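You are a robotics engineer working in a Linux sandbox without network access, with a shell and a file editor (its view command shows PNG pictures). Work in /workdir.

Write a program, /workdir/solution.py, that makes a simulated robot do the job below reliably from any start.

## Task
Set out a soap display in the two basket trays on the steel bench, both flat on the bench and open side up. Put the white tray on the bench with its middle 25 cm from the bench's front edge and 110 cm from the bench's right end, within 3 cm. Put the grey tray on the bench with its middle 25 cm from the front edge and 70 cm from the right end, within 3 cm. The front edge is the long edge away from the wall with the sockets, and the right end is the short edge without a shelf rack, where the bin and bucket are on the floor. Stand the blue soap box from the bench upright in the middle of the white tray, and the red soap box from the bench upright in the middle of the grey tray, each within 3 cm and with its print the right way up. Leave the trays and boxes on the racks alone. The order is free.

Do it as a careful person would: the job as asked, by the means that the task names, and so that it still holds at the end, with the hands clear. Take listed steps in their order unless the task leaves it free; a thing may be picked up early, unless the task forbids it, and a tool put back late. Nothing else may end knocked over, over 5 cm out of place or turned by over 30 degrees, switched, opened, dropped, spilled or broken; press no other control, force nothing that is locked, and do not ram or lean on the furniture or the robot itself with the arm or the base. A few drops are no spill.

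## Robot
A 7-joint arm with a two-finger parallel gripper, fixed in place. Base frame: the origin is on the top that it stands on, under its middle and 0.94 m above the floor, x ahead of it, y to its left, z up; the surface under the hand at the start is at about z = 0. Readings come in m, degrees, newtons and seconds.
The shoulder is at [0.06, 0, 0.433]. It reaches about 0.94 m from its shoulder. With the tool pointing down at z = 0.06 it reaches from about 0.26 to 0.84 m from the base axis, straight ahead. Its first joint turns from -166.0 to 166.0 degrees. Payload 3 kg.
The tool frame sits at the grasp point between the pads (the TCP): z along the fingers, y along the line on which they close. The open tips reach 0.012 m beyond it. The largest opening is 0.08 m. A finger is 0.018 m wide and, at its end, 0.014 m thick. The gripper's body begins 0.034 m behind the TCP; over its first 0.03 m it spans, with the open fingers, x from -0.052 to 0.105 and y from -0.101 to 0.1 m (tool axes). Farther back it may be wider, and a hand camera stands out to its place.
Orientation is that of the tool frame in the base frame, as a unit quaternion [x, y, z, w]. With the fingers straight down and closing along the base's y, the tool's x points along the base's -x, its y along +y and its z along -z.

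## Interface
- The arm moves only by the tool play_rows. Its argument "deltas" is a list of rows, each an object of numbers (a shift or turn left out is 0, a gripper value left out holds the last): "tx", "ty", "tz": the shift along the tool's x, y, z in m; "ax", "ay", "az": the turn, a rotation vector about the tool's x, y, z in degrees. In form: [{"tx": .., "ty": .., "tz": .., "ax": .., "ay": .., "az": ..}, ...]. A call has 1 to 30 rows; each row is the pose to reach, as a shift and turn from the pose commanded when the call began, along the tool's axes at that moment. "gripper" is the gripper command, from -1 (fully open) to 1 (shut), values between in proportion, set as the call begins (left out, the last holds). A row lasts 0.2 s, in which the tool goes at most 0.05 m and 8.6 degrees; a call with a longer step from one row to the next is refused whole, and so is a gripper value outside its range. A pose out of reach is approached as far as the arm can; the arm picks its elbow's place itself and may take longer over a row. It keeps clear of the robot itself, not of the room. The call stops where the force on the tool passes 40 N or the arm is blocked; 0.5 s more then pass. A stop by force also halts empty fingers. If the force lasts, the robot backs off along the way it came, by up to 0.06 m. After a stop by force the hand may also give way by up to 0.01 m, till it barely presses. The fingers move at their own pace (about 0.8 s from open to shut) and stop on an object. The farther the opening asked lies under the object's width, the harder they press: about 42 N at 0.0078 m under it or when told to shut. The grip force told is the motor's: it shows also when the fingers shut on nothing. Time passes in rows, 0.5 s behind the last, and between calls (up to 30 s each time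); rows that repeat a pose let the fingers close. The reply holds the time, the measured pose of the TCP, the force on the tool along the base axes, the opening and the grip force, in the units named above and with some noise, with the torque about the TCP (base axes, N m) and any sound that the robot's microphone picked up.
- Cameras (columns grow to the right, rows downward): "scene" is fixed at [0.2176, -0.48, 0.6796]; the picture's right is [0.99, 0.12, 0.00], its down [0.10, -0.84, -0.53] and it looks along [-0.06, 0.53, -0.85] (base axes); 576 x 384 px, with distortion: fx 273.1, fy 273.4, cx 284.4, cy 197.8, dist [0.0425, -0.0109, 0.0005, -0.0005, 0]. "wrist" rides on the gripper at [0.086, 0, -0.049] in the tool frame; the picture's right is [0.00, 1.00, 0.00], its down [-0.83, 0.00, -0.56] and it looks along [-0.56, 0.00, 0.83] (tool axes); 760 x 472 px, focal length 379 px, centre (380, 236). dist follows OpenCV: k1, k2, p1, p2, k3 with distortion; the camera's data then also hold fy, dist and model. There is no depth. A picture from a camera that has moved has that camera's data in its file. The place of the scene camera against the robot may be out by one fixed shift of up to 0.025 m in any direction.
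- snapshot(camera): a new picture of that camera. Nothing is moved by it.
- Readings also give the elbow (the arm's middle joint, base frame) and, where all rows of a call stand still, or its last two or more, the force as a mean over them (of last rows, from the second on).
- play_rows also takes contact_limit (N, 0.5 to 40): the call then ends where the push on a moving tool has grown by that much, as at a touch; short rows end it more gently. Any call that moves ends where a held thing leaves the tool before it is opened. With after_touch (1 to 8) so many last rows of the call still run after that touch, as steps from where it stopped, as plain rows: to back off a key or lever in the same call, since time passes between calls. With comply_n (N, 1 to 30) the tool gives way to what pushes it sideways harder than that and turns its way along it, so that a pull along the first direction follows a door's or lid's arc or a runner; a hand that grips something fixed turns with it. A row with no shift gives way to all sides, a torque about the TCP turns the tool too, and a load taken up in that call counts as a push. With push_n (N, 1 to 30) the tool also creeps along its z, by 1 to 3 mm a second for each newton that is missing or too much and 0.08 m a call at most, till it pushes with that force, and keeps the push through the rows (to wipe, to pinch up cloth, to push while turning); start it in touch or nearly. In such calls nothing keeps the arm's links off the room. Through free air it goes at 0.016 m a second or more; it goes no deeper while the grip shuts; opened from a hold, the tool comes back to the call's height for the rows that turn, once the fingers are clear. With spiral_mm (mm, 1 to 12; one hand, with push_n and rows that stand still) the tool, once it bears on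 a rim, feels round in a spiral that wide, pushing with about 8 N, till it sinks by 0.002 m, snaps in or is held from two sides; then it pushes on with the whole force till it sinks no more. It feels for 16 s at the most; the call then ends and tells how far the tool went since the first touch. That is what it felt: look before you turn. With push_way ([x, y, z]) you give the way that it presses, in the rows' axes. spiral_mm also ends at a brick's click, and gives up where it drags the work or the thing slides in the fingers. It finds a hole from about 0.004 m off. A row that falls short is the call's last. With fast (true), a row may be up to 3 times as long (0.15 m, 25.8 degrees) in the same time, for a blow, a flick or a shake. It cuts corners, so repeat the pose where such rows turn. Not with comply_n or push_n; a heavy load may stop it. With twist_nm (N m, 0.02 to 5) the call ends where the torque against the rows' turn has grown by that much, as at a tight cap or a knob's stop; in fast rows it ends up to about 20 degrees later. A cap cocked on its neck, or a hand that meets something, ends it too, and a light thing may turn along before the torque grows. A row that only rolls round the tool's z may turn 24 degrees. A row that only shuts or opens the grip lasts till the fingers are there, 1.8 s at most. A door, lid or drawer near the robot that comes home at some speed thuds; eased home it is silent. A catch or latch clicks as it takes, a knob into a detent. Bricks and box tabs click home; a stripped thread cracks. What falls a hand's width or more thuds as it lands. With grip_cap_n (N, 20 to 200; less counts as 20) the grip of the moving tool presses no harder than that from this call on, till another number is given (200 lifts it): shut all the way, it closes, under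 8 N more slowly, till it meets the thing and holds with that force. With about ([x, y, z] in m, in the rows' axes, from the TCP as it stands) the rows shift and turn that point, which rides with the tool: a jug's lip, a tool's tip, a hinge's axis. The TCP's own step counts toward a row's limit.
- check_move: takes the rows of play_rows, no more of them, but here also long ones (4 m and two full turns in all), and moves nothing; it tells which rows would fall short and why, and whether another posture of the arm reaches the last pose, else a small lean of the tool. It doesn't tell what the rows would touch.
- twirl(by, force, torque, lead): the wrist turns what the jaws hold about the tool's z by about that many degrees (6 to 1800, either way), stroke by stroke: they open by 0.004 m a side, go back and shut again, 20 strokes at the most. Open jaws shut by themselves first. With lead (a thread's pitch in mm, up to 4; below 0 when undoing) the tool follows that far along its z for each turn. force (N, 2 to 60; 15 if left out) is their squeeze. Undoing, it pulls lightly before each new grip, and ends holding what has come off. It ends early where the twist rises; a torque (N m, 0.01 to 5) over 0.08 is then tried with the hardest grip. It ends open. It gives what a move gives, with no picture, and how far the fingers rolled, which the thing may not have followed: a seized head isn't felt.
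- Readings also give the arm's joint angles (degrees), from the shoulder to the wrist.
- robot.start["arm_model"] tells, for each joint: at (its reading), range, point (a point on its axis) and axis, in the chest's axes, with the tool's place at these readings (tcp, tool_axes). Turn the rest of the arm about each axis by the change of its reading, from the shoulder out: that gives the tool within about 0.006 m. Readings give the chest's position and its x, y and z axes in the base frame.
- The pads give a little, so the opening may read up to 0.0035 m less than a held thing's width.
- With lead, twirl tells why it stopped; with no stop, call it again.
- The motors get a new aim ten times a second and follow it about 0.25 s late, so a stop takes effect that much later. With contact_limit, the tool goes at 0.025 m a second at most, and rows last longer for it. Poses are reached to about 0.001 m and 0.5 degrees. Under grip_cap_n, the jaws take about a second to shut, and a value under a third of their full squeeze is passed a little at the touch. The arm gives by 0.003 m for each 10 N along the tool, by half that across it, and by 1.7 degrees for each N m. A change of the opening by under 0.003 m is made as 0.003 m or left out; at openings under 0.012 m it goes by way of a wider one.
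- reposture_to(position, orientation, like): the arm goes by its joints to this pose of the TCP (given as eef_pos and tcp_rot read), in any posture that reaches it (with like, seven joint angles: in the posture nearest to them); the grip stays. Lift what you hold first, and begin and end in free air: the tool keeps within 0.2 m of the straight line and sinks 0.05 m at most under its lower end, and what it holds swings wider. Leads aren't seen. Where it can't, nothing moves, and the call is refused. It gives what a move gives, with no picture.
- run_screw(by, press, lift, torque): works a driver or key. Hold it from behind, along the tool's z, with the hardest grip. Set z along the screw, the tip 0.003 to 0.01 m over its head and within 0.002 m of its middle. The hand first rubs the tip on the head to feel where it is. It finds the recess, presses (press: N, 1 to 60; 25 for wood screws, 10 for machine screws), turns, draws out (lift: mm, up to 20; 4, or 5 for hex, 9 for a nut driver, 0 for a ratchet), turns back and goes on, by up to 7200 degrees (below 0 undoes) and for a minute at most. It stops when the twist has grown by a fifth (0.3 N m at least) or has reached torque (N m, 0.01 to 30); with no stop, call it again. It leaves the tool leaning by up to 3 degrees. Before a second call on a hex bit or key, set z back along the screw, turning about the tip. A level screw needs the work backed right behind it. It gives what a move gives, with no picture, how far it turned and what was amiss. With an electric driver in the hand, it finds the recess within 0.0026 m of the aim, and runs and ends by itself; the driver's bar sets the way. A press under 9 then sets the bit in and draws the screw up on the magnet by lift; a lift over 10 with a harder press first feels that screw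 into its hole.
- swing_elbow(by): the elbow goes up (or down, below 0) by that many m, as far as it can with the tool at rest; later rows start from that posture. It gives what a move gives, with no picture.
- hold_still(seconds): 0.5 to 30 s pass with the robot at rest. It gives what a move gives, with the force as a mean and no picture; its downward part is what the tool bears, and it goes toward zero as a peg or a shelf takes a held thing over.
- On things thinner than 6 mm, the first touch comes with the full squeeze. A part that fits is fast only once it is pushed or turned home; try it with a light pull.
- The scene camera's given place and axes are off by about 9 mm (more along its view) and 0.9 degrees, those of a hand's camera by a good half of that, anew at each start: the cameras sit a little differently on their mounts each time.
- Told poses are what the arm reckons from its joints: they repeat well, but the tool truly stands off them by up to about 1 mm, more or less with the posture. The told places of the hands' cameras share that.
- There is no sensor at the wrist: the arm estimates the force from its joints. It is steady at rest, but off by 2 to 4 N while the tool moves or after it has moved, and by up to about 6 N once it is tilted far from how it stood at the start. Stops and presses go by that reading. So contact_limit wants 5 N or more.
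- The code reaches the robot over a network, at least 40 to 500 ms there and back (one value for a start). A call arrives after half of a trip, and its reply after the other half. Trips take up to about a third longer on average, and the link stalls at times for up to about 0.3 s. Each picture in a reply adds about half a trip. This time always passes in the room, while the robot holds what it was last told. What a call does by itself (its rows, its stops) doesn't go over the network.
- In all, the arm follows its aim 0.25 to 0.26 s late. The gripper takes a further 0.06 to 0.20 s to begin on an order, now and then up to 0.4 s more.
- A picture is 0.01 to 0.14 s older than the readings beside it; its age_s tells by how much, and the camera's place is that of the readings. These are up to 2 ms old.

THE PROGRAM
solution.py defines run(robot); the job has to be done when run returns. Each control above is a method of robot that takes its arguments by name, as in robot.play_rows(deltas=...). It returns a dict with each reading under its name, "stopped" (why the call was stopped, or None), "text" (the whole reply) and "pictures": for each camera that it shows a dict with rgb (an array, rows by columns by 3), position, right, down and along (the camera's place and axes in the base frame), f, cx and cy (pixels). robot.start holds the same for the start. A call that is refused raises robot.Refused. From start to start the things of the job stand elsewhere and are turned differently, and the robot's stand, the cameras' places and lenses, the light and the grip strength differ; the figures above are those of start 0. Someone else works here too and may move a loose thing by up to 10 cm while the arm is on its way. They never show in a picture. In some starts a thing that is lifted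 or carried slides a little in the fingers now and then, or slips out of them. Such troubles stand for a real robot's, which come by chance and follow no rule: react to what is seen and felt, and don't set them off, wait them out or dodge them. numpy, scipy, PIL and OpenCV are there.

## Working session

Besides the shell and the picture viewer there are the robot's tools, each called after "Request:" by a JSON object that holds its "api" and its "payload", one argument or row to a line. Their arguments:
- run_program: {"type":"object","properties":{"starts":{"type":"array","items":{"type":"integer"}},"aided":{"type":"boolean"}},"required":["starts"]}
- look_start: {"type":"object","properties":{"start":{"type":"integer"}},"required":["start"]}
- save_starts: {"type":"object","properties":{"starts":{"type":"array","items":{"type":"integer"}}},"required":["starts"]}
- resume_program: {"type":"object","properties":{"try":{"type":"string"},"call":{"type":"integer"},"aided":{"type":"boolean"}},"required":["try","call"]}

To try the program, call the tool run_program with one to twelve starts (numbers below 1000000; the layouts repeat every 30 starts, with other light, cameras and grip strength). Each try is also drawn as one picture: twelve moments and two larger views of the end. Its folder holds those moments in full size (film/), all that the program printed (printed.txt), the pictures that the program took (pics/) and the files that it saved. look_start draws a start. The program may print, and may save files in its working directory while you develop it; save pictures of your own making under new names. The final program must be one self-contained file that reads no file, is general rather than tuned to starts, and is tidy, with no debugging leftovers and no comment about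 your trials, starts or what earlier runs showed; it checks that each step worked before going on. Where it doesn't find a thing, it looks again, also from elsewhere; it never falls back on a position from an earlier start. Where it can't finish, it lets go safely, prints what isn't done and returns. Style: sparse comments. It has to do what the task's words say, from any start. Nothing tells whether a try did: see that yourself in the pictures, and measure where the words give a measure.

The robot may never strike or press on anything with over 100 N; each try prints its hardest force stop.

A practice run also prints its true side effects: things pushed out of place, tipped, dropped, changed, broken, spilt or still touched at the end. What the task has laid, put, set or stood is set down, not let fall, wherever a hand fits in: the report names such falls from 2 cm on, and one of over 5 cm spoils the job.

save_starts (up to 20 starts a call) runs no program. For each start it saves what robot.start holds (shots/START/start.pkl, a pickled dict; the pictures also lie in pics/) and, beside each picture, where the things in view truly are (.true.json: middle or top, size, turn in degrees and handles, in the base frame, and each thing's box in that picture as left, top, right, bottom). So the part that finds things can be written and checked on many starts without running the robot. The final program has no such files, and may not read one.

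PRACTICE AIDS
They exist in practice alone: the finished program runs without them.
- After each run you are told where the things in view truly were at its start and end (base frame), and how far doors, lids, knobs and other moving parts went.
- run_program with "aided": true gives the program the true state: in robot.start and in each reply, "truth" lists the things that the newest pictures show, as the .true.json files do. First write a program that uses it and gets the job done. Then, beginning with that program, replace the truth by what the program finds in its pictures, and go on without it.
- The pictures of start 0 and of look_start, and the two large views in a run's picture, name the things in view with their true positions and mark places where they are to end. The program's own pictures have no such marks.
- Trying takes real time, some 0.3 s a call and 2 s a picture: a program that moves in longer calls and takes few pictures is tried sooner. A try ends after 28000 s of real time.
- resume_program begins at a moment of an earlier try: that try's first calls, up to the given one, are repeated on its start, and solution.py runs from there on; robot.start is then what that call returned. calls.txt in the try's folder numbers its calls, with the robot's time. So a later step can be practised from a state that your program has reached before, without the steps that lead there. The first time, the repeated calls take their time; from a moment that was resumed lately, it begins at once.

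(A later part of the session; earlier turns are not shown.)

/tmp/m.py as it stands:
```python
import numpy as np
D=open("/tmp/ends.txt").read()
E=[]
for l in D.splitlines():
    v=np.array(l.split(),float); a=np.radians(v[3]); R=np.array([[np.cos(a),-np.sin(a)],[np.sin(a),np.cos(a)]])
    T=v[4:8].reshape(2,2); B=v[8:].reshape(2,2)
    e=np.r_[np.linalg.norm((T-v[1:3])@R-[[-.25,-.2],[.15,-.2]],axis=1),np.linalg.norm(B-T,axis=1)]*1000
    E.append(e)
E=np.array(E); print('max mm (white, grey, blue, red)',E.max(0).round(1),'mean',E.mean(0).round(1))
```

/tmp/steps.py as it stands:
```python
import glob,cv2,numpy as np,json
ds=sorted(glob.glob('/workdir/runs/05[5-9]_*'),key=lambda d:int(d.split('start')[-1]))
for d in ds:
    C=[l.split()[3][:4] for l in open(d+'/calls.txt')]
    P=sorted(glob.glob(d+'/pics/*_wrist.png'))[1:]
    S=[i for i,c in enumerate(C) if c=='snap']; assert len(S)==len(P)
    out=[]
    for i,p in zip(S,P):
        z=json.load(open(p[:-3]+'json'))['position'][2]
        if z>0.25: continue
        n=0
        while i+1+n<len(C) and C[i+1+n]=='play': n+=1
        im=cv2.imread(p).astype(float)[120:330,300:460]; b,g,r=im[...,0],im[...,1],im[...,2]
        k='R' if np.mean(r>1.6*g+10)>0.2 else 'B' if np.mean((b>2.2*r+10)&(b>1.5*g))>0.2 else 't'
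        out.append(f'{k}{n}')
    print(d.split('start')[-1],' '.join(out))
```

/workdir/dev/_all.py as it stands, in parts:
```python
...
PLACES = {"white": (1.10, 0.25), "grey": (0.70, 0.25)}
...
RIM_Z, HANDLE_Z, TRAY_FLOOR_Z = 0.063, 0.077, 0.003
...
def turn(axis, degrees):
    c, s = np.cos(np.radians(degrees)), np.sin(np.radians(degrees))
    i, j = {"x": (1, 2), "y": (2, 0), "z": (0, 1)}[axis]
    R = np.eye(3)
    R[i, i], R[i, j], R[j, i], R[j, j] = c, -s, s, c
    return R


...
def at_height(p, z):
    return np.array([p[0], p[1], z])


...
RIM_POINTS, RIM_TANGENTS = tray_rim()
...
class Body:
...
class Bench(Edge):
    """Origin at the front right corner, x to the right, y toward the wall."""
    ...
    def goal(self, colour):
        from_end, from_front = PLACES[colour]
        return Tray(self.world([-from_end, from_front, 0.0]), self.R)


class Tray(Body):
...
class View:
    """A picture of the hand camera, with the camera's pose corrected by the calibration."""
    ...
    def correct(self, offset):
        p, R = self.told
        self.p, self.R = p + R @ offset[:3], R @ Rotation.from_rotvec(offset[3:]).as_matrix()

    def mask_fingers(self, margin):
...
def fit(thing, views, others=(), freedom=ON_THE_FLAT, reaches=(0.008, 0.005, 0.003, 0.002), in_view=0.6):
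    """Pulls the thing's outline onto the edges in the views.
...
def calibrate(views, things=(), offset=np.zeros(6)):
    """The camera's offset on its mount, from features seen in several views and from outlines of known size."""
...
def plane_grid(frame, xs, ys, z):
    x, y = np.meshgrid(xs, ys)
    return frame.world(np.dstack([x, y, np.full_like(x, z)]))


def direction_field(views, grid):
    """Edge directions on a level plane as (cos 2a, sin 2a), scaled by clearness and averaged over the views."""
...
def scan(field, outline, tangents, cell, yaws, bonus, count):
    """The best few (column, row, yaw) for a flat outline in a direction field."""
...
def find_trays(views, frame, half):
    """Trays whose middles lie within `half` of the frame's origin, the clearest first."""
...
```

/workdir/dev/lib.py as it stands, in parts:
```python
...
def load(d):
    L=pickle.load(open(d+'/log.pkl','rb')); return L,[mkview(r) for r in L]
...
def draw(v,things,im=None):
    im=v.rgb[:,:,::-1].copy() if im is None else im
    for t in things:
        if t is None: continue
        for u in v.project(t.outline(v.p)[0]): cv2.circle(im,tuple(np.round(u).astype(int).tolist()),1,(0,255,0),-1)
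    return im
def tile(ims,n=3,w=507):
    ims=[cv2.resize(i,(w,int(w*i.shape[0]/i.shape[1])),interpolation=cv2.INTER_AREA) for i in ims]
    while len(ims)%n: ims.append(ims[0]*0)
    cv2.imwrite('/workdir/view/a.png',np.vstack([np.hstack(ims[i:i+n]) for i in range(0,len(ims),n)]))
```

Request:
{"api": "run_program", "payload": {
  "starts": [30002,30035,30068,30101,30134,30167,30200,30233,30266,30299]
}}

```text
start 30002: the program ran to its end; ended at 211 s after 104 calls; force stops 0; side effects: none; picture: runs/058_start30002/film.png
truly, at the start (base frame, m): basket tray middle [0.366, 0.257, 0.038], turned 10.0 degrees; stocking bench top top [0.627, 0.273, 0.0], turned 0.0 degrees; basket tray middle [0.821, 0.18, 0.038], turned -10.0 degrees; soap box middle [0.477, -0.019, 0.038], turned 0.0 degrees; tray top [0.366, 0.257, 0.003], turned 10.0 degrees; soap box middle [0.658, -0.136, 0.038], turned 0.0 degrees; grey tray top [0.821, 0.18, 0.003], turned -10.0 degrees
truly, at the end (base frame, m): basket tray middle [0.371, 0.07, 0.038], turned 0.0 degrees; stocking bench top top [0.627, 0.273, 0.0], turned 0.0 degrees; basket tray middle [0.775, 0.071, 0.038], turned -1.0 degrees; soap box middle [0.371, 0.065, 0.041], turned 0.0 degrees; tray top [0.371, 0.07, 0.003], turned 0.0 degrees; soap box middle [0.775, 0.069, 0.041], turned -1.0 degrees; grey tray top [0.775, 0.071, 0.003], turned -1.0 degrees
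truly, parts that move: kitchen scale tare button slides from 0 (shut) to 2 (open) mm: -0 at the start, -0 to -0 on the way, -0 at the end
Done: both trays are in place, each with its box upright in the middle.

start 30035: the program ran to its end; ended at 315 s after 160 calls; force stops 0; side effects: none; picture: runs/058_start30035/film.png
truly, at the start (base frame, m): basket tray middle [0.373, 0.166, 0.038], turned 10.0 degrees; stocking bench top top [0.627, 0.273, 0.0], turned 0.0 degrees; basket tray middle [0.86, 0.144, 0.038], turned -10.0 degrees; soap box middle [0.42, -0.12, 0.038], turned 0.0 degrees; tray top [0.373, 0.166, 0.003], turned 10.0 degrees; soap box middle [0.669, -0.117, 0.038], turned 0.0 degrees; grey tray top [0.86, 0.144, 0.003], turned -10.0 degrees
truly, at the end (base frame, m): basket tray middle [0.374, 0.073, 0.038], turned 1.0 degrees; stocking bench top top [0.627, 0.273, 0.0], turned 0.0 degrees; basket tray middle [0.775, 0.074, 0.038], turned 0.0 degrees; soap box middle [0.376, 0.074, 0.041], turned 1.0 degrees; soap box middle [0.774, 0.076, 0.041], turned 0.0 degrees
truly, parts that move: kitchen scale tare button slides from 0 (shut) to 2 (open) mm: -0 at the start, -0 to -0 on the way, -0 at the end; price checker switch turns from 8 (shut) to -8 (open) degrees: 8 at the start, 8 to 8 on the way, 8 at the end
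Done: both trays are in place, each with its box upright in the middle.

start 30068: the program ran to its end; ended at 265 s after 132 calls; force stops 0; side effects: none; picture: runs/058_start30068/film.png
truly, at the start (base frame, m): basket tray middle [0.401, 0.196, 0.038], turned 10.0 degrees; stocking bench top top [0.677, 0.323, 0.0], turned 0.0 degrees; basket tray middle [0.899, 0.175, 0.038], turned -10.0 degrees; soap box middle [0.447, -0.042, 0.038], turned 0.0 degrees; tray top [0.401, 0.196, 0.003], turned 10.0 degrees; soap box middle [0.812, -0.063, 0.038], turned 0.0 degrees; grey tray top [0.899, 0.175, 0.003], turned -10.0 degrees
truly, at the end (base frame, m): basket tray middle [0.42, 0.122, 0.038], turned 1.0 degrees; stocking bench top top [0.677, 0.323, 0.0], turned 0.0 degrees; basket tray middle [0.823, 0.122, 0.038], turned 0.0 degrees; soap box middle [0.42, 0.12, 0.041], turned 1.0 degrees; tray top [0.42, 0.122, 0.003], turned 1.0 degrees; soap box middle [0.822, 0.121, 0.041], turned 0.0 degrees; grey tray top [0.823, 0.122, 0.003], turned 0.0 degrees
truly, parts that move: top drawer unit drawer slides from 0 (shut) to 465 (open) mm: 0 at the start, 0 to 0 on the way, 0 at the end; second drawer unit drawer slides from 0 (shut) to 465 (open) mm: 0 at the start, 0 to 0 on the way, 0 at the end; price checker switch turns from 8 (shut) to -8 (open) degrees: 8 at the start, 8 to 8 on the way, 8 at the end
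Done: both trays are in place, each with its box upright in the middle.

start 30101: the program ran to its end; ended at 253 s after 132 calls; force stops 0; side effects: none; picture: runs/058_start30101/film.png
truly, at the start (base frame, m): basket tray middle [0.333, 0.297, 0.038], turned 10.0 degrees; stocking bench top top [0.677, 0.323, 0.0], turned 0.0 degrees; basket tray middle [0.87, 0.25, 0.038], turned -10.0 degrees; soap box middle [0.524, -0.023, 0.038], turned 0.0 degrees; tray top [0.333, 0.297, 0.003], turned 10.0 degrees; soap box middle [0.734, -0.069, 0.038], turned 0.0 degrees; grey tray top [0.87, 0.25, 0.003], turned -10.0 degrees
truly, at the end (base frame, m): basket tray middle [0.417, 0.124, 0.038], turned 1.0 degrees; stocking bench top top [0.677, 0.323, 0.0], turned 0.0 degrees; basket tray middle [0.821, 0.124, 0.038], turned 1.0 degrees; soap box middle [0.418, 0.123, 0.041], turned 2.0 degrees; soap box middle [0.818, 0.123, 0.041], turned 0.0 degrees
truly, parts that move: kitchen scale tare button slides from 0 (shut) to 2 (open) mm: -0 at the start, -0 to -0 on the way, -0 at the end; price checker switch turns from 8 (shut) to -8 (open) degrees: 8 at the start, 8 to 8 on the way, 8 at the end
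Done: both trays are in place, each with its box upright in the middle.

start 30134: the program ran to its end; ended at 274 s after 131 calls; force stops 0; side effects: none; picture: runs/058_start30134/film.png
truly, at the start (base frame, m): basket tray middle [0.344, 0.125, 0.038], turned 10.0 degrees; stocking bench top top [0.677, 0.223, 0.0], turned 0.0 degrees; basket tray middle [0.879, 0.177, 0.038], turned -10.0 degrees; soap box middle [0.545, -0.132, 0.038], turned 0.0 degrees; tray top [0.344, 0.125, 0.003], turned 10.0 degrees; soap box middle [0.812, -0.195, 0.038], turned 0.0 degrees; grey tray top [0.879, 0.177, 0.003], turned -10.0 degrees; price checker switch middle [0.672, 0.445, 0.06], turned to 8.0 degrees (shut 8.0, open -8.0); price checker middle [0.535, 0.495, 0.095], turned 0.0 degrees
truly, at the end (base frame, m): basket tray middle [0.419, 0.023, 0.038], turned 1.0 degrees; stocking bench top top [0.677, 0.223, 0.0], turned 0.0 degrees; basket tray middle [0.825, 0.024, 0.038], turned 0.0 degrees; soap box middle [0.421, 0.021, 0.041], turned 1.0 degrees; soap box middle [0.824, 0.026, 0.041], turned 0.0 degrees; grey tray top [0.825, 0.024, 0.003], turned 0.0 degrees
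truly, parts that move: price checker switch turns from 8 (shut) to -8 (open) degrees: 8 at the start, 8 to 8 on the way, 8 at the end; top drawer unit drawer slides from 0 (shut) to 465 (open) mm: 0 at the start, 0 to 0 on the way, 0 at the end; second drawer unit drawer slides from 0 (shut) to 465 (open) mm: 0 at the start, 0 to 0 on the way, 0 at the end; print key slides from 0 (shut) to 3 (open) mm: -0 at the start, -0 to -0 on the way, -0 at the end; printer switch turns from 8 (shut) to -8 (open) degrees: 8 at the start, 8 to 8 on the way, 8 at the end; printer lid turns from 0 (shut) to 100 (open) degrees: -0 at the start, -0 to -0 on the way, -0 at the end
Done: both trays are in place, each with its box upright in the middle.

start 30167: the program ran to its end; ended at 243 s after 132 calls; force stops 0; side effects: none; picture: runs/058_start30167/film.png
truly, at the start (base frame, m): basket tray middle [0.781, 0.444, 0.038], turned -125.0 degrees; stocking bench top top [0.634, 0.248, 0.0], turned -135.0 degrees; basket tray middle [0.452, 0.129, 0.038], turned -145.0 degrees; soap box middle [0.558, 0.572, 0.038], turned -135.0 degrees; tray top [0.781, 0.444, 0.003], turned -125.0 degrees; soap box middle [0.274, 0.493, 0.038], turned -135.0 degrees; grey tray top [0.452, 0.129, 0.003], turned -145.0 degrees
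truly, at the end (base frame, m): basket tray middle [0.669, 0.564, 0.038], turned -136.0 degrees; stocking bench top top [0.634, 0.248, 0.0], turned -135.0 degrees; basket tray middle [0.386, 0.283, 0.038], turned -136.0 degrees; soap box middle [0.668, 0.564, 0.041], turned -136.0 degrees; soap box middle [0.387, 0.284, 0.041], turned -136.0 degrees
truly, parts that move: print key slides from 0 (shut) to 3 (open) mm: -0 at the start, -0 to -0 on the way, -0 at the end; printer switch turns from 8 (shut) to -8 (open) degrees: 8 at the start, 8 to 8 on the way, 8 at the end; price checker switch turns from 8 (shut) to -8 (open) degrees: 8 at the start, 8 to 8 on the way, 8 at the end; printer lid turns from 0 (shut) to 100 (open) degrees: -0 at the start, -0 to -0 on the way, -0 at the end
Done: both trays are in place, each with its box upright in the middle.

start 30200: the program ran to its end; ended at 221 s after 116 calls; force stops 0; side effects: none; picture: runs/058_start30200/film.png
truly, at the start (base frame, m): basket tray middle [0.363, 0.204, 0.038], turned 10.0 degrees; basket tray middle [0.81, 0.182, 0.038], turned -10.0 degrees; soap box middle [0.421, -0.027, 0.038], turned 0.0 degrees; tray top [0.363, 0.204, 0.003], turned 10.0 degrees; soap box middle [0.669, -0.049, 0.038], turned 0.0 degrees; grey tray top [0.81, 0.182, 0.003], turned -10.0 degrees; price checker middle [0.435, 0.595, 0.095], turned 0.0 degrees; price checker switch middle [0.572, 0.545, 0.06], turned to 8.0 degrees (shut 8.0, open -8.0)
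truly, at the end (base frame, m): basket tray middle [0.337, 0.124, 0.038], turned 0.0 degrees; stocking bench top top [0.577, 0.323, 0.0], turned 0.0 degrees; basket tray middle [0.727, 0.124, 0.038], turned -2.0 degrees; soap box middle [0.341, 0.125, 0.041], turned 0.0 degrees; tray top [0.337, 0.124, 0.003], turned 0.0 degrees; soap box middle [0.726, 0.125, 0.041], turned -2.0 degrees; grey tray top [0.727, 0.124, 0.003], turned -2.0 degrees
truly, parts that move: price checker switch turns from 8 (shut) to -8 (open) degrees: 8 at the start, 8 to 8 on the way, 8 at the end; top drawer unit drawer slides from 0 (shut) to 465 (open) mm: 0 at the start, 0 to 0 on the way, 0 at the end; print key slides from 0 (shut) to 3 (open) mm: -0 at the start, -0 to -0 on the way, -0 at the end; printer switch turns from 8 (shut) to -8 (open) degrees: 8 at the start, 8 to 8 on the way, 8 at the end
Done: both trays are in place, each with its box upright in the middle.

start 30233: the program ran to its end; ended at 304 s after 139 calls; force stops 0; side effects: none; picture: runs/058_start30233/film.png
truly, at the start (base frame, m): basket tray middle [0.379, 0.261, 0.038], turned 10.0 degrees; stocking bench top top [0.677, 0.323, 0.0], turned 0.0 degrees; basket tray middle [0.855, 0.272, 0.038], turned -10.0 degrees; soap box middle [0.456, -0.032, 0.038], turned 0.0 degrees; tray top [0.379, 0.261, 0.003], turned 10.0 degrees; soap box middle [0.726, -0.065, 0.038], turned 0.0 degrees; grey tray top [0.855, 0.272, 0.003], turned -10.0 degrees
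truly, at the end (base frame, m): basket tray middle [0.413, 0.124, 0.038], turned 1.0 degrees; stocking bench top top [0.677, 0.323, 0.0], turned 0.0 degrees; basket tray middle [0.818, 0.125, 0.038], turned 0.0 degrees; soap box middle [0.413, 0.124, 0.041], turned 1.0 degrees; soap box middle [0.815, 0.128, 0.041], turned 0.0 degrees
truly, parts that move: kitchen scale tare button slides from 0 (shut) to 2 (open) mm: -0 at the start, -0 to -0 on the way, -0 at the end; price checker switch turns from 8 (shut) to -8 (open) degrees: 8 at the start, 8 to 8 on the way, 8 at the end; print key slides from 0 (shut) to 3 (open) mm: -0 at the start, -0 to -0 on the way, -0 at the end; printer switch turns from 8 (shut) to -8 (open) degrees: 8 at the start, 8 to 8 on the way, 8 at the end
Done: both trays are in place, each with its box upright in the middle.

start 30266: the program ran to its end; ended at 381 s after 189 calls; force stops 0; side effects: none; picture: runs/058_start30266/film.png
truly, at the start (base frame, m): basket tray middle [0.353, 0.161, 0.038], turned 10.0 degrees; stocking bench top top [0.677, 0.223, 0.0], turned 0.0 degrees; basket tray middle [0.892, 0.134, 0.038], turned -10.0 degrees; soap box middle [0.476, -0.072, 0.038], turned 0.0 degrees; tray top [0.353, 0.161, 0.003], turned 10.0 degrees; soap box middle [0.769, -0.161, 0.038], turned 0.0 degrees; grey tray top [0.892, 0.134, 0.003], turned -10.0 degrees
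truly, at the end (base frame, m): basket tray middle [0.43, 0.024, 0.038], turned -2.0 degrees; stocking bench top top [0.677, 0.223, 0.0], turned 0.0 degrees; basket tray middle [0.828, 0.023, 0.038], turned 0.0 degrees; soap box middle [0.434, 0.026, 0.041], turned -2.0 degrees; tray top [0.43, 0.024, 0.003], turned -2.0 degrees; soap box middle [0.828, 0.027, 0.041], turned 0.0 degrees; grey tray top [0.828, 0.023, 0.003], turned 0.0 degrees
truly, parts that move: kitchen scale tare button slides from 0 (shut) to 2 (open) mm: -0 at the start, -0 to -0 on the way, -0 at the end
Done: both trays are in place, each with its box upright in the middle.

start 30299: the program ran to its end; ended at 249 s after 122 calls; force stops 0; side effects: none; picture: runs/058_start30299/film.png
truly, at the start (base frame, m): basket tray middle [0.373, 0.247, 0.038], turned 10.0 degrees; stocking bench top top [0.627, 0.273, 0.0], turned 0.0 degrees; basket tray middle [0.831, 0.168, 0.038], turned -10.0 degrees; soap box middle [0.439, -0.119, 0.038], turned 0.0 degrees; tray top [0.373, 0.247, 0.003], turned 10.0 degrees; soap box middle [0.666, -0.117, 0.038], turned 0.0 degrees; grey tray top [0.831, 0.168, 0.003], turned -10.0 degrees; price checker middle [0.485, 0.545, 0.095], turned 0.0 degrees; price checker switch middle [0.622, 0.495, 0.06], turned to 8.0 degrees (shut 8.0, open -8.0)
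truly, at the end (base frame, m): basket tray middle [0.374, 0.073, 0.038], turned 0.0 degrees; stocking bench top top [0.627, 0.273, 0.0], turned 0.0 degrees; basket tray middle [0.781, 0.073, 0.038], turned -1.0 degrees; soap box middle [0.376, 0.074, 0.041], turned 1.0 degrees; tray top [0.374, 0.073, 0.003], turned 0.0 degrees; soap box middle [0.782, 0.075, 0.041], turned -2.0 degrees; grey tray top [0.781, 0.073, 0.003], turned -1.0 degrees
truly, parts that move: price checker switch turns from 8 (shut) to -8 (open) degrees: 8 at the start, 8 to 8 on the way, 8 at the end; top drawer unit drawer slides from 0 (shut) to 465 (open) mm: 0 at the start, 0 to 0 on the way, 0 at the end; second drawer unit drawer slides from 0 (shut) to 465 (open) mm: 0 at the start, 0 to 0 on the way, 0 at the end; printer switch turns from 8 (shut) to -8 (open) degrees: 8 at the start, 8 to 8 on the way, 8 at the end
Done: both trays are in place, each with its box upright in the middle.
```

```bash
cd /workdir; cat >> /tmp/ends.txt <<E
30002 .627 .273 0 .371 .07 .775 .071 .371 .065 .775 .069
30035 .627 .273 0 .374 .073 .775 .074 .376 .074 .774 .076
30068 .677 .323 0 .42 .122 .823 .122 .42 .12 .822 .121
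30101 .677 .323 0 .417 .124 .821 .124 .418 .123 .818 .123
30134 .677 .223 0 .419 .023 .825 .024 .421 .021 .824 .026
30167 .634 .248 -135 .669 .564 .386 .283 .668 .564 .387 .284
30200 .577 .323 0 .337 .124 .727 .124 .341 .125 .726 .125
30233 .677 .323 0 .413 .124 .818 .125 .413 .124 .815 .128
30266 .677 .223 0 .43 .024 .828 .023 .434 .026 .828 .027
30299 .627 .273 0 .374 .073 .781 .073 .376 .074 .782 .075
E
python3 /tmp/m.py; python3 /tmp/steps.py | tail -10; cmp solution.py /tmp/final_v4.py && echo same; cat runs/058_start30266/calls.txt | head -5
```

```text
max mm (white, grey, blue, red) [14.  13.3  5.   4.5] mean [6.7 3.8 2.2 2.3]
30002 B8 R8 t7 t7
30035 B1 B8 t7 R8 t10 t7
30068 B1 B8 t7 R8 t7 t7
30101 B8 t7 t1 R8 t7 t7
30134 B8 t7 R1 R8 t7 t7
30167 R1 R8 t7 B8 t7 t7
30200 B1 B9 R8 t7 t7
30233 B8 t7 R9 R7 t7 t7
30266 B8 t7 R8 t7 t7 B7 t7 B7 t7
30299 B9 B7 R8 t7 t7
same
1 1.4 s play_rows
2 3.6 s reposture_to
3 4.5 s play_rows
4 4.6 s snapshot
5 6.7 s reposture_to
```

View /workdir/runs/058_start30266/film.png

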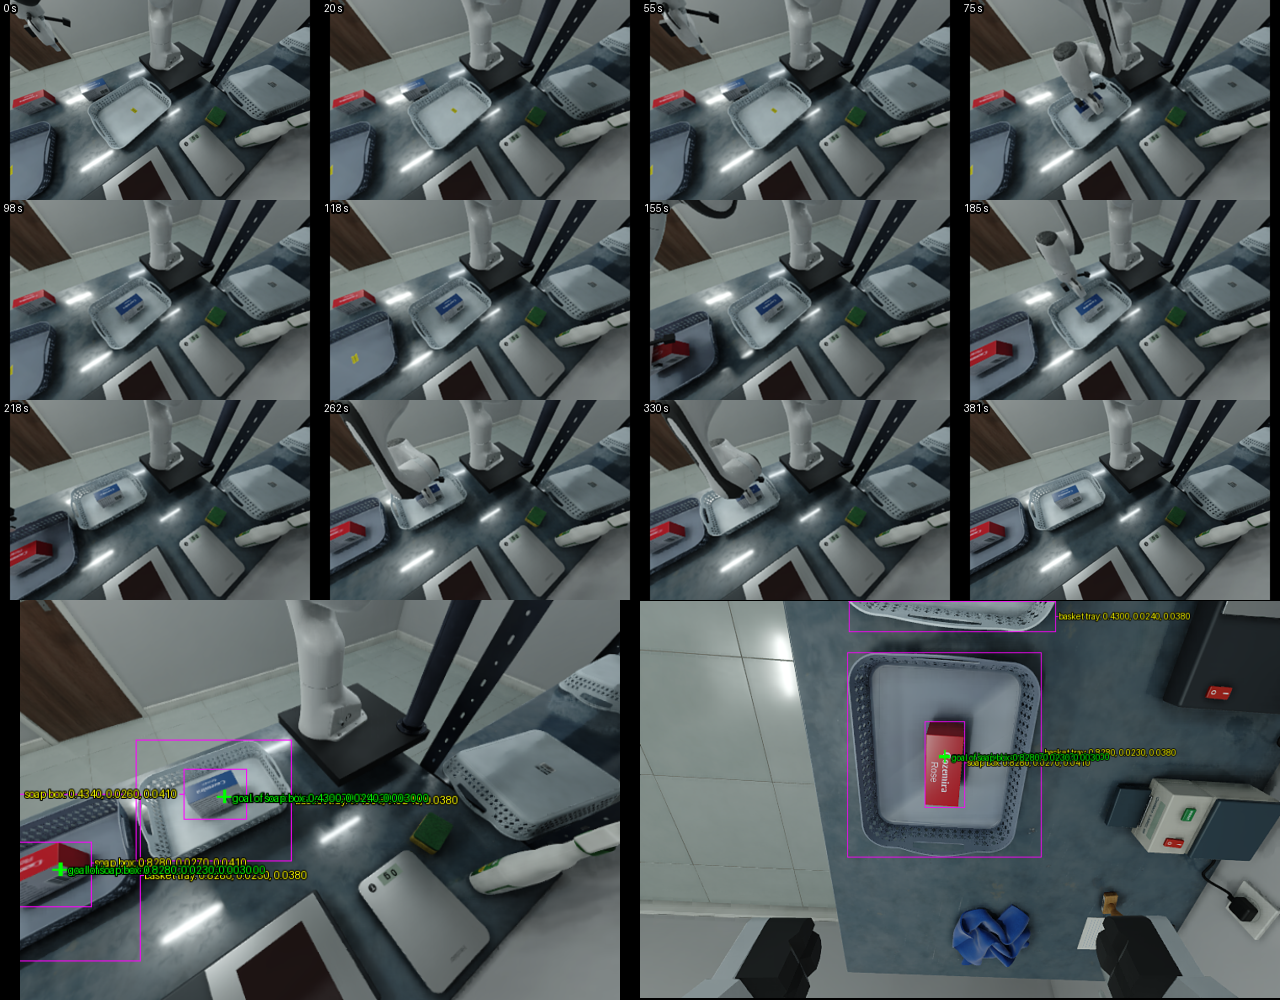

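```bash
cd /workdir; ls runs/058_start30266/pics/*wrist.png | xargs -n1 basename | tr '\n' ' '; echo; sed -n 95,190p runs/058_start30266/calls.txt | awk '{printf "%s:%s:%s  ", $1,$2,substr($4,1,4)}'; echo; cat parts/z_debug.py; ls dev
```

```text
000_wrist.png 004_wrist.png 008_wrist.png 011_wrist.png 015_wrist.png 018_wrist.png 022_wrist.png 025_wrist.png 029_wrist.png 033_wrist.png 036_wrist.png 040_wrist.png 045_wrist.png 061_wrist.png 064_wrist.png 069_wrist.png 083_wrist.png 086_wrist.png 091_wrist.png 105_wrist.png 108_wrist.png 113_wrist.png 125_wrist.png 129_wrist.png 134_wrist.png 146_wrist.png 149_wrist.png 153_wrist.png 165_wrist.png 168_wrist.png 172_wrist.png 184_wrist.png 187_wrist.png 191_wrist.png 202_wrist.png 206_wrist.png 210_wrist.png 221_wrist.png 224_wrist.png 
95:195.1:play  96:197.0:play  97:199.1:play  98:201.1:play  99:204.0:repo  100:204.9:play  101:205.1:snap  102:207.2:repo  103:208.1:play  104:208.3:snap  105:216.1:repo  106:218.4:play  107:219.2:play  108:219.4:snap  109:223.5:play  110:225.6:play  111:231.4:play  112:233.5:play  113:235.3:play  114:237.4:play  115:239.4:play  116:244.7:repo  117:245.6:play  118:245.7:snap  119:247.9:repo  120:248.8:play  121:248.9:snap  122:253.9:repo  123:256.4:play  124:257.2:play  125:257.4:snap  126:261.6:play  127:263.6:play  128:265.3:play  129:267.5:play  130:269.4:play  131:271.2:play  132:273.6:play  133:275.9:repo  134:276.7:play  135:276.9:snap  136:279.1:repo  137:279.9:play  138:280.1:snap  139:286.4:repo  140:289.4:play  141:290.2:play  142:290.4:snap  143:294.5:play  144:296.6:play  145:299.7:play  146:302.1:play  147:304.0:play  148:306.6:play  149:308.6:play  150:311.7:repo  151:312.6:play  152:312.7:snap  153:314.9:repo  154:315.8:play  155:315.9:snap  156:322.2:repo  157:324.6:play  158:325.4:play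  159:325.6:snap  160:329.8:play  161:331.8:play  162:333.5:play  163:335.8:play  164:337.6:play  165:339.5:play  166:341.5:play  167:343.9:repo  168:344.8:play  169:344.9:snap  170:347.1:repo  171:348.0:play  172:348.1:snap  173:354.1:repo  174:356.4:play  175:357.3:play  176:357.4:snap  177:361.4:play  178:363.5:play  179:366.4:play  180:368.5:play  181:370.3:play  182:372.2:play  183:374.2:play  184:376.4:repo  185:377.2:play  186:377.4:snap  187:379.6:repo  188:380.4:play  189:380.6:snap  


# ---- development logging
import pickle, time, traceback
_run = run


class Spy:
    def __init__(self, robot):
        self.robot, self.start, self.Refused = robot, robot.start, robot.Refused
        self.log, self.out, self.last, self.seen = [], open("out.txt", "w"), robot.start, {}
        self.calls = 0

    def pr(self, *a):
        print(*a, file=self.out, flush=True)

    def changes(self, r):
        ch = []
        for t in r.get("truth") or []:
            if t["name"] in ("soap box", "basket tray"):
                k = (t["name"][:4], tuple(t["centre"]), t["yaw"], t["tilt"])
                if k not in self.seen:
                    ch.append(k)
                    self.seen[k] = 1
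        return ch or ""

    def play_rows(self, **k):
        r = self.last = self.robot.play_rows(**k)
        self.calls += 1
        ch = self.changes(r)
        if len(k["deltas"]) > 1 or ch:
            self.pr(f"  #{self.calls}", r["clock"], len(k["deltas"]), {a: b for a, b in k.items() if a != "deltas"} or "",
                    r["eef_pos"], r["ft_force"], r["finger_gap"], "j3", round(r["joint angles"][2]), "e", r["elbow"][2], r.get("heard") or "", (r["stopped"] or "")[:70], ch)
        return r

    def reposture_to(self, **k):
        try:
            r = self.last = self.robot.reposture_to(**k)
        except self.Refused as e:
            self.pr("  REFUSED", str(e)[:200], np.round(k["position"], 3), np.round(k["like"]))
            raise
        self.calls += 1
        self.pr(f"  #{self.calls} hop", r["clock"], r["eef_pos"], np.round(r["joint angles"]).astype(int).tolist(), r["stopped"] or "", self.changes(r))
        return r

    def snapshot(self, **k):
        r = self.robot.snapshot(**k)
        self.calls += 1
        tag = "/".join(f.name for f in traceback.extract_stack()[-6:-1] if f.name not in ("wrapped", "look", "run", "work"))
        self.log.append(dict(tag=tag, pic=r["pictures"][k["camera"]], truth=r.get("truth"), call=self.calls,
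                             offset=self.job.arm.camera_offset,
                             reading={a: b for a, b in self.last.items() if a not in ("truth", "pictures", "text")}))
        self.pr(f"  #{self.calls} pic {len(self.log) - 1}", self.changes(r))
        return r


def run(robot):
    spy = Spy(robot)

    def brief(o):
        if isinstance(o, Step):
            p, R = o.grip.on(o.path[0])
            return (f"{o.name} cost {o.cost:.1f} grip {np.round(p, 3)} tilt {np.degrees(np.arccos(min(1, -R[2, 2]))):.0f} d{o.grip.depth} o{o.grip.opening} "
                    f"to {brief(o.path[-1])}" + (f" h{max(q.bottom for q in o.path):.2f}" if o.name in TRAY_OF else ""))
        if isinstance(o, Grips):
            return "ok"
        if isinstance(o, Body):
            return f"{np.round(o.p, 3)} {o.yaw:.1f} up{np.round(o.R[:, 2], 1) if o.R[2, 2] < 0.99 else ''} q{o.quality:.2f}"
        return str(o)[:100] if isinstance(o, (bool, np.bool_, type(None), str)) else ""

    def trace(name):
        f = getattr(Job, name)

        def wrapped(self, *a, **k):
            spy.job = self
            t = time.process_time()
            if name == "close_in":
                spy.pr("STEP", brief(a[0]))
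            r = f(self, *a, **k)
            spy.pr(name, brief(r), f"cpu {time.process_time() - t:.1f}")
            if name == "look_round":
                spy.pr("   scene", "; ".join(f"{c} {brief(b)}" for c, b in self.scene.things.items()))
            if name == "close_in":
                spy.pr("   seen", brief(self.scene.things[a[0].name]))
            if name == "survey":
                spy.pr("   bench", brief(self.bench), [np.round(self.bench.goal(c).p, 4) for c in PLACES], np.round(self.arm.camera_offset, 4))
            return r
        setattr(Job, name, wrapped)

    for name in ("work", "survey", "look_round", "close_in", "take", "carry", "lower"):
        trace(name)
    try:
        _run(spy)
    finally:
        for r in spy.log:
            r["pic"] = {**r["pic"], "rgb": cv2.imencode(".png", r["pic"]["rgb"])[1]}
        pickle.dump(spy.log, open("log.pkl", "wb"))
_all.py
benchaug.py
beside.py
build.sh
collect.py
data.py
drop.py
e2e.py
extreme.py
fallen.py
lib.py
mont.py
montage.py
o.sh
prep.py
prep0.pkl
prep1.pkl
s.sh
sc.py
sep.py
stats.py
t1.py
t10.py
t11.py
t12.py
t13.py
t14.py
t15.py
t16.py
t2.py
t3.py
t4.py
t5.py
t6.py
t7.py
t8.py
t9.py
v0.py
```

```bash
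cd /workdir; python3 - <<E
import cv2,numpy as np
ns=['146','149','153','165','168','172','184','187','191','202','206','221']
ims=[]
for n in ns:
    im=cv2.resize(cv2.imread(f'runs/058_start30266/pics/{n}_wrist.png'),None,fx=0.66,fy=0.66,interpolation=cv2.INTER_AREA)
    cv2.putText(im,n,(5,25),0,0.8,(0,255,255),2); ims.append(im)
cv2.imwrite('view/m30266.png',np.vstack([np.hstack(ims[i:i+3]) for i in range(0,12,3)]))
E
cat runs/058_start30266/pics/146_wrist.json; cat dev/lib.py | head -60
```

```text
{"position": [0.5966, 0.0373, 0.5754], "right": [-0.0677, 0.9977, -0.0006], "down": [0.8663, 0.0591, 0.4961], "along": [0.4949, 0.0331, -0.8683], "f": 378.6, "cx": 380.0, "cy": 236.0, "age_s": 0.04}import pickle,glob,sys,time,os
src=''.join(open(f).read() for f in sorted(glob.glob('/workdir/parts/[a-y]_*.py')))
exec(compile(src,'/workdir/dev/_all.py','exec')); open('/workdir/dev/_all.py','w').write(src)
np.set_printoptions(precision=3,suppress=True,linewidth=200)
def mkview(r):
    g=r['reading']
    if r['pic']['rgb'].ndim<3: r['pic']['rgb']=cv2.imdecode(r['pic']['rgb'],cv2.IMREAD_COLOR)
    return View(r['pic'],np.array(g['eef_pos']),Rotation.from_quat(g['tcp_rot']).as_matrix(),g['finger_gap'])
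def load(d):
    L=pickle.load(open(d+'/log.pkl','rb')); return L,[mkview(r) for r in L]
def true_things(T,name):
    return [(Tray if name=='basket tray' else Box)(np.array(t['centre'])*([1,1,0] if name=='basket tray' else 1),turn('z',t['yaw'])) for t in T if t['name']==name]
def true_bench(L):
    b=[t for r in L for t in r['truth'] if t['name'].startswith('stocking')][0]
    R=turn('z',b['yaw']); return Bench(np.array(b['top'])+R@[0.85,-0.45,0],R)
def err(t,TT):
    q=min(TT,key=lambda q:flat_distance(q.p,t.p)); return q.local(t.p)[:2]*1000,wrap(t.yaw-q.yaw,180)
def draw(v,things,im=None):
    im=v.rgb[:,:,::-1].copy() if im is None else im
    for t in things:
        if t is None: continue
        for u in v.project(t.outline(v.p)[0]): cv2.circle(im,tuple(np.round(u).astype(int).tolist()),1,(0,255,0),-1)
    return im
def tile(ims,n=3,w=507):
    ims=[cv2.resize(i,(w,int(w*i.shape[0]/i.shape[1])),interpolation=cv2.INTER_AREA) for i in ims]
    while len(ims)%n: ims.append(ims[0]*0)
    cv2.imwrite('/workdir/view/a.png',np.vstack([np.hstack(ims[i:i+n]) for i in range(0,len(ims),n)]))
```

View /workdir/view/m30266.png

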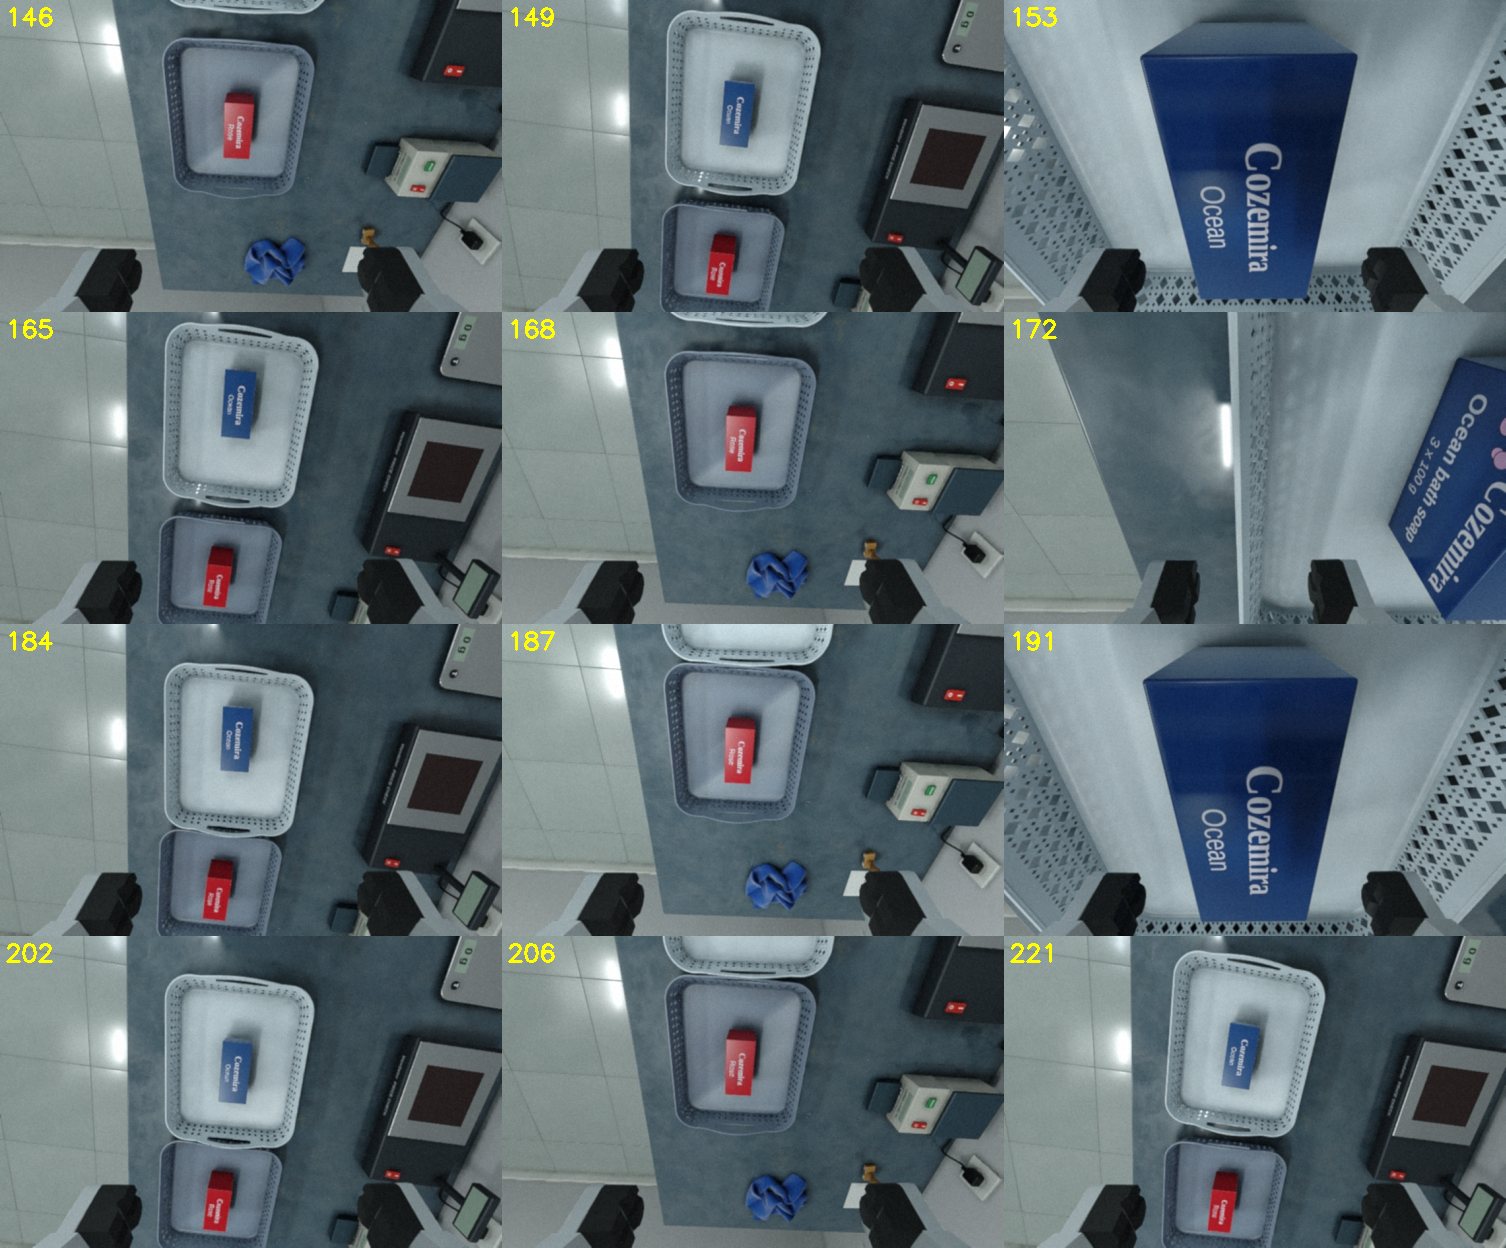

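```bash
cd /workdir; cat > dev/replay.py <<'E'
exec(open('/workdir/dev/lib.py').read())
import json
CAM=Rotation.from_matrix(np.column_stack([[0,1,0],[-0.83,0,-0.56],[-0.56,0,0.83]])).as_matrix()
def pview(p,gap=0.08):
    j=json.load(open(p[:-3]+'json')); j['rgb']=cv2.imread(p)[:,:,::-1].copy()
    Rc=Rotation.from_matrix(np.column_stack([j['right'],j['down'],j['along']])).as_matrix()
    tool=Rc@CAM.T; tcp=np.array(j['position'])-tool@[0.086,0,-0.049]
    v=View(j,tcp,tool,gap); v.name=os.path.basename(p)[:3]; return v
def pviews(d): return [pview(p) for p in sorted(glob.glob(d+'/pics/*_wrist.png'))[1:]]
E
cat > dev/r1.py <<'E'
exec(open('/workdir/dev/replay.py').read())
V=pviews('/workdir/runs/058_start30266')
sv=V[:11]
off=calibrate(sv[:5]); off=calibrate(sv,(),off)
R=turn('z',0); bench=Bench(np.array([.677,.223,0])+R@[0.85,-0.45,0],R)
area=Body(np.mean([bench.goal(c).p for c in PLACES],axis=0)+bench.R@[0,0.05,0],bench.R)
for v in V: v.correct(off); v.mask_fingers(8)
tr=find_trays(sv[-4:],area,(0.45,0.25))[:2]
off=calibrate(sv,tr,off)
for v in V: v.correct(off); v.mask_fingers(8)
print(off)
hi=[v for v in V[11:] if v.p[2]>0.4]
for a,b in zip(hi[::2],hi[1::2]):
    tr=find_trays([a,b],area,(0.45,0.25))
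    print(a.name,b.name,[(t.p[:2],round(t.yaw,1),round(t.quality,2)) for t in tr])
    if a.name=='146':
        tile([draw(a,tr),draw(b,tr)],2,760); os.system('cp /workdir/view/a.png /workdir/view/b.png')
pickle.dump(off,open('/tmp/off.pkl','wb'))
E
python3 dev/r1.py
```

```text
[ 0.    -0.     0.008 -0.001  0.005  0.002]
061 064 [(array([0.89 , 0.138]), 170.0, 0.9), (array([0.355, 0.16 ]), 10.1, 0.69)]
083 086 [(array([0.802, 0.141]), -1.4, 0.88), (array([0.355, 0.161]), 10.2, 0.75)]
105 108 [(array([0.802, 0.141]), -1.4, 0.9), (array([0.355, 0.16 ]), 10.1, 0.68)]
125 129 [(array([0.802, 0.141]), -1.4, 0.9), (array([0.421, 0.023]), 0.4, 0.68)]
146 149 [(array([0.823, 0.026]), 0.4, 0.95), (array([0.375, 0.024]), 1.8, 0.63)]
165 168 [(array([0.824, 0.026]), 0.3, 0.97), (array([0.369, 0.023]), 1.9, 0.63)]
184 187 [(array([0.826, 0.026]), 0.4, 0.89), (array([0.467, 0.028]), 1.8, 0.79)]
202 206 [(array([0.826, 0.026]), 0.2, 0.9), (array([0.467, 0.027]), 1.8, 0.72)]
221 224 [(array([0.826, 0.026]), 0.2, 0.96), (array([0.431, 0.025]), 177.9, 0.73)]
```

```bash
cd /workdir; cat > dev/r2.py <<'E'
exec(open('/workdir/dev/replay.py').read())
V=pviews('/workdir/runs/058_start30266'); off=pickle.load(open('/tmp/off.pkl','rb'))
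for v in V: v.correct(off); v.mask_fingers(8)
N={v.name:v for v in V}
R=turn('z',0); bench=Bench(np.array([.677,.223,0])+R@[0.85,-0.45,0],R)
frame=Body(np.mean([bench.goal(c).p for c in PLACES],axis=0)+bench.R@[0,0.05,0],bench.R); half=(0.45,0.25)
for pair in (('125','129'),('146','149'),('165','168'),('221','224')):
    views=[N[k] for k in pair]
    cell = 0.003
    xs, ys = (np.arange(-h - 0.22, h + 0.22, cell) for h in half)
    grid = plane_grid(frame, xs, ys, RIM_Z)
    inside = (np.abs(ys)[:, None] <= half[1]) & (np.abs(xs) <= half[0])
    peaks = scan(direction_field(views, grid), RIM_POINTS, RIM_TANGENTS, cell, np.arange(0, 180, 2.5),np.where(inside, 0, -1).astype(np.float32), 12)
    print(pair)
    for col,row,yaw in peaks:
        t=fit(Tray(at_height(grid[row, col], 0.0), turn("z", frame.yaw + yaw)), views)
        print('  ',grid[row,col][:2],yaw,'->',t.p[:2],round(t.yaw,1),round(t.quality,2))
    t=fit(Tray(np.array([.421,.024,0]),turn('z',0.5)),views); print('  from true',t.p,t.yaw,t.quality)
    if pair[0]=='146':
        w=fit(Tray(np.array([.375,.024,0]),turn('z',1.8)),views)
        cv2.imwrite('view/a.png',np.hstack([cv2.resize(draw(views[1],[q])[:330,220:520],None,fx=2.4,fy=2.4) for q in (t,w)]))
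E
python3 dev/r2.py
```

```text
('125', '129')
   [0.419 0.023] 0.0 -> [0.421 0.023] 0.4 0.68
   [0.803 0.14 ] 0.0 -> [0.802 0.141] -1.4 0.9
   [0.776 0.14 ] 0.0 -> [0.778 0.141] -1.1 0.59
   [0.449 0.023] 0.0 -> [0.447 0.022] 1.5 0.41
   [0.374 0.023] 2.5 -> [0.371 0.023] 2.0 0.56
   [0.419 0.056] 0.0 -> [0.42  0.056] 1.5 0.52
   [0.725 0.14 ] 0.0 -> [0.725 0.141] -0.7 0.52
   [0.395 0.053] 92.5 -> [0.395 0.053] 92.5 0.39
   [ 0.398 -0.013] 95.0 -> [ 0.398 -0.013] 95.7 0.45
   [0.773 0.173] 90.0 -> [0.772 0.173] 88.6 0.41
   [0.803 0.098] 0.0 -> [0.801 0.098] -0.8 0.48
   [0.773 0.107] 90.0 -> [0.772 0.108] 88.7 0.32
  from true [0.421 0.023 0.   ] 0.47071399854339063 0.6942196531791908
('146', '149')
   [0.419 0.023] 0.0 -> [0.421 0.022] 0.9 0.61
   [0.824 0.026] 0.0 -> [0.823 0.026] 0.4 0.95
   [0.452 0.023] 0.0 -> [0.454 0.024] 0.0 0.45
   [0.767 0.026] 0.0 -> [0.771 0.026] 0.5 0.63
   [0.779 0.026] 0.0 -> [0.777 0.026] 0.0 0.65
   [0.374 0.023] 2.5 -> [0.375 0.024] 1.8 0.63
   [ 0.794 -0.019] 90.0 -> [ 0.792 -0.019] 91.5 0.37
   [0.794 0.056] 90.0 -> [0.792 0.059] 90.1 0.42
   [0.419 0.059] 0.0 -> [0.42  0.057] 1.3 0.49
   [0.398 0.053] 90.0 -> [0.396 0.053] 89.4 0.42
   [0.728 0.026] 0.0 -> [0.731 0.026] 0.4 0.59
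   [ 0.389 -0.016] 90.0 -> [ 0.391 -0.012] 88.7 0.32
  from true [0.421 0.022 0.   ] 0.9143889574577994 0.6058139534883721
('165', '168')
   [0.419 0.023] 0.0 -> [0.421 0.022] 0.8 0.62
   [0.824 0.026] 0.0 -> [0.824 0.026] 0.3 0.97
   [0.767 0.026] 0.0 -> [0.77  0.026] 0.2 0.64
   [0.452 0.023] 0.0 -> [0.454 0.024] 0.1 0.5
   [0.374 0.023] 2.5 -> [0.369 0.023] 1.9 0.63
   [ 0.794 -0.016] 90.0 -> [ 0.793 -0.012] 90.8 0.37
   [0.794 0.056] 90.0 -> [0.793 0.059] 90.0 0.42
   [0.419 0.056] 0.0 -> [0.42  0.057] 1.2 0.5
   [0.728 0.026] 0.0 -> [0.73  0.026] 0.4 0.57
   [0.395 0.053] 92.5 -> [0.395 0.054] 92.0 0.37
   [ 0.392 -0.016] 90.0 -> [ 0.391 -0.012] 89.5 0.32
   [0.827 0.059] 0.0 -> [0.824 0.057] 0.1 0.46
  from true [0.421 0.022 0.   ] 0.8251438953611984 0.6171976698616336
('221', '224')
   [0.428 0.023] 177.5 -> [0.431 0.025] 177.9 0.73
   [0.827 0.026] 0.0 -> [0.826 0.026] 0.2 0.96
   [0.458 0.023] 177.5 -> [0.458 0.024] 177.5 0.49
   [0.797 0.026] 0.0 -> [0.793 0.026] 0.1 0.66
   [0.77  0.026] 0.0 -> [0.77  0.026] -0.1 0.6
   [ 0.797 -0.016] 90.0 -> [ 0.795 -0.012] 90.3 0.41
   [0.38  0.026] 177.5 -> [0.378 0.026] 177.5 0.5
   [0.743 0.026] 0.0 -> [0.74  0.027] -0.3 0.49
   [0.797 0.056] 90.0 -> [0.795 0.059] 89.9 0.43
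   [0.401 0.056] 87.5 -> [0.402 0.053] 87.5 0.36
   [0.431 0.059] 177.5 -> [0.431 0.058] 178.7 0.51
   [ 0.398 -0.004] 87.5 -> [ 0.4   -0.003] 88.5 0.35
  from true [0.426 0.026 0.   ] -1.2123484002294473 0.6982857142857142
```

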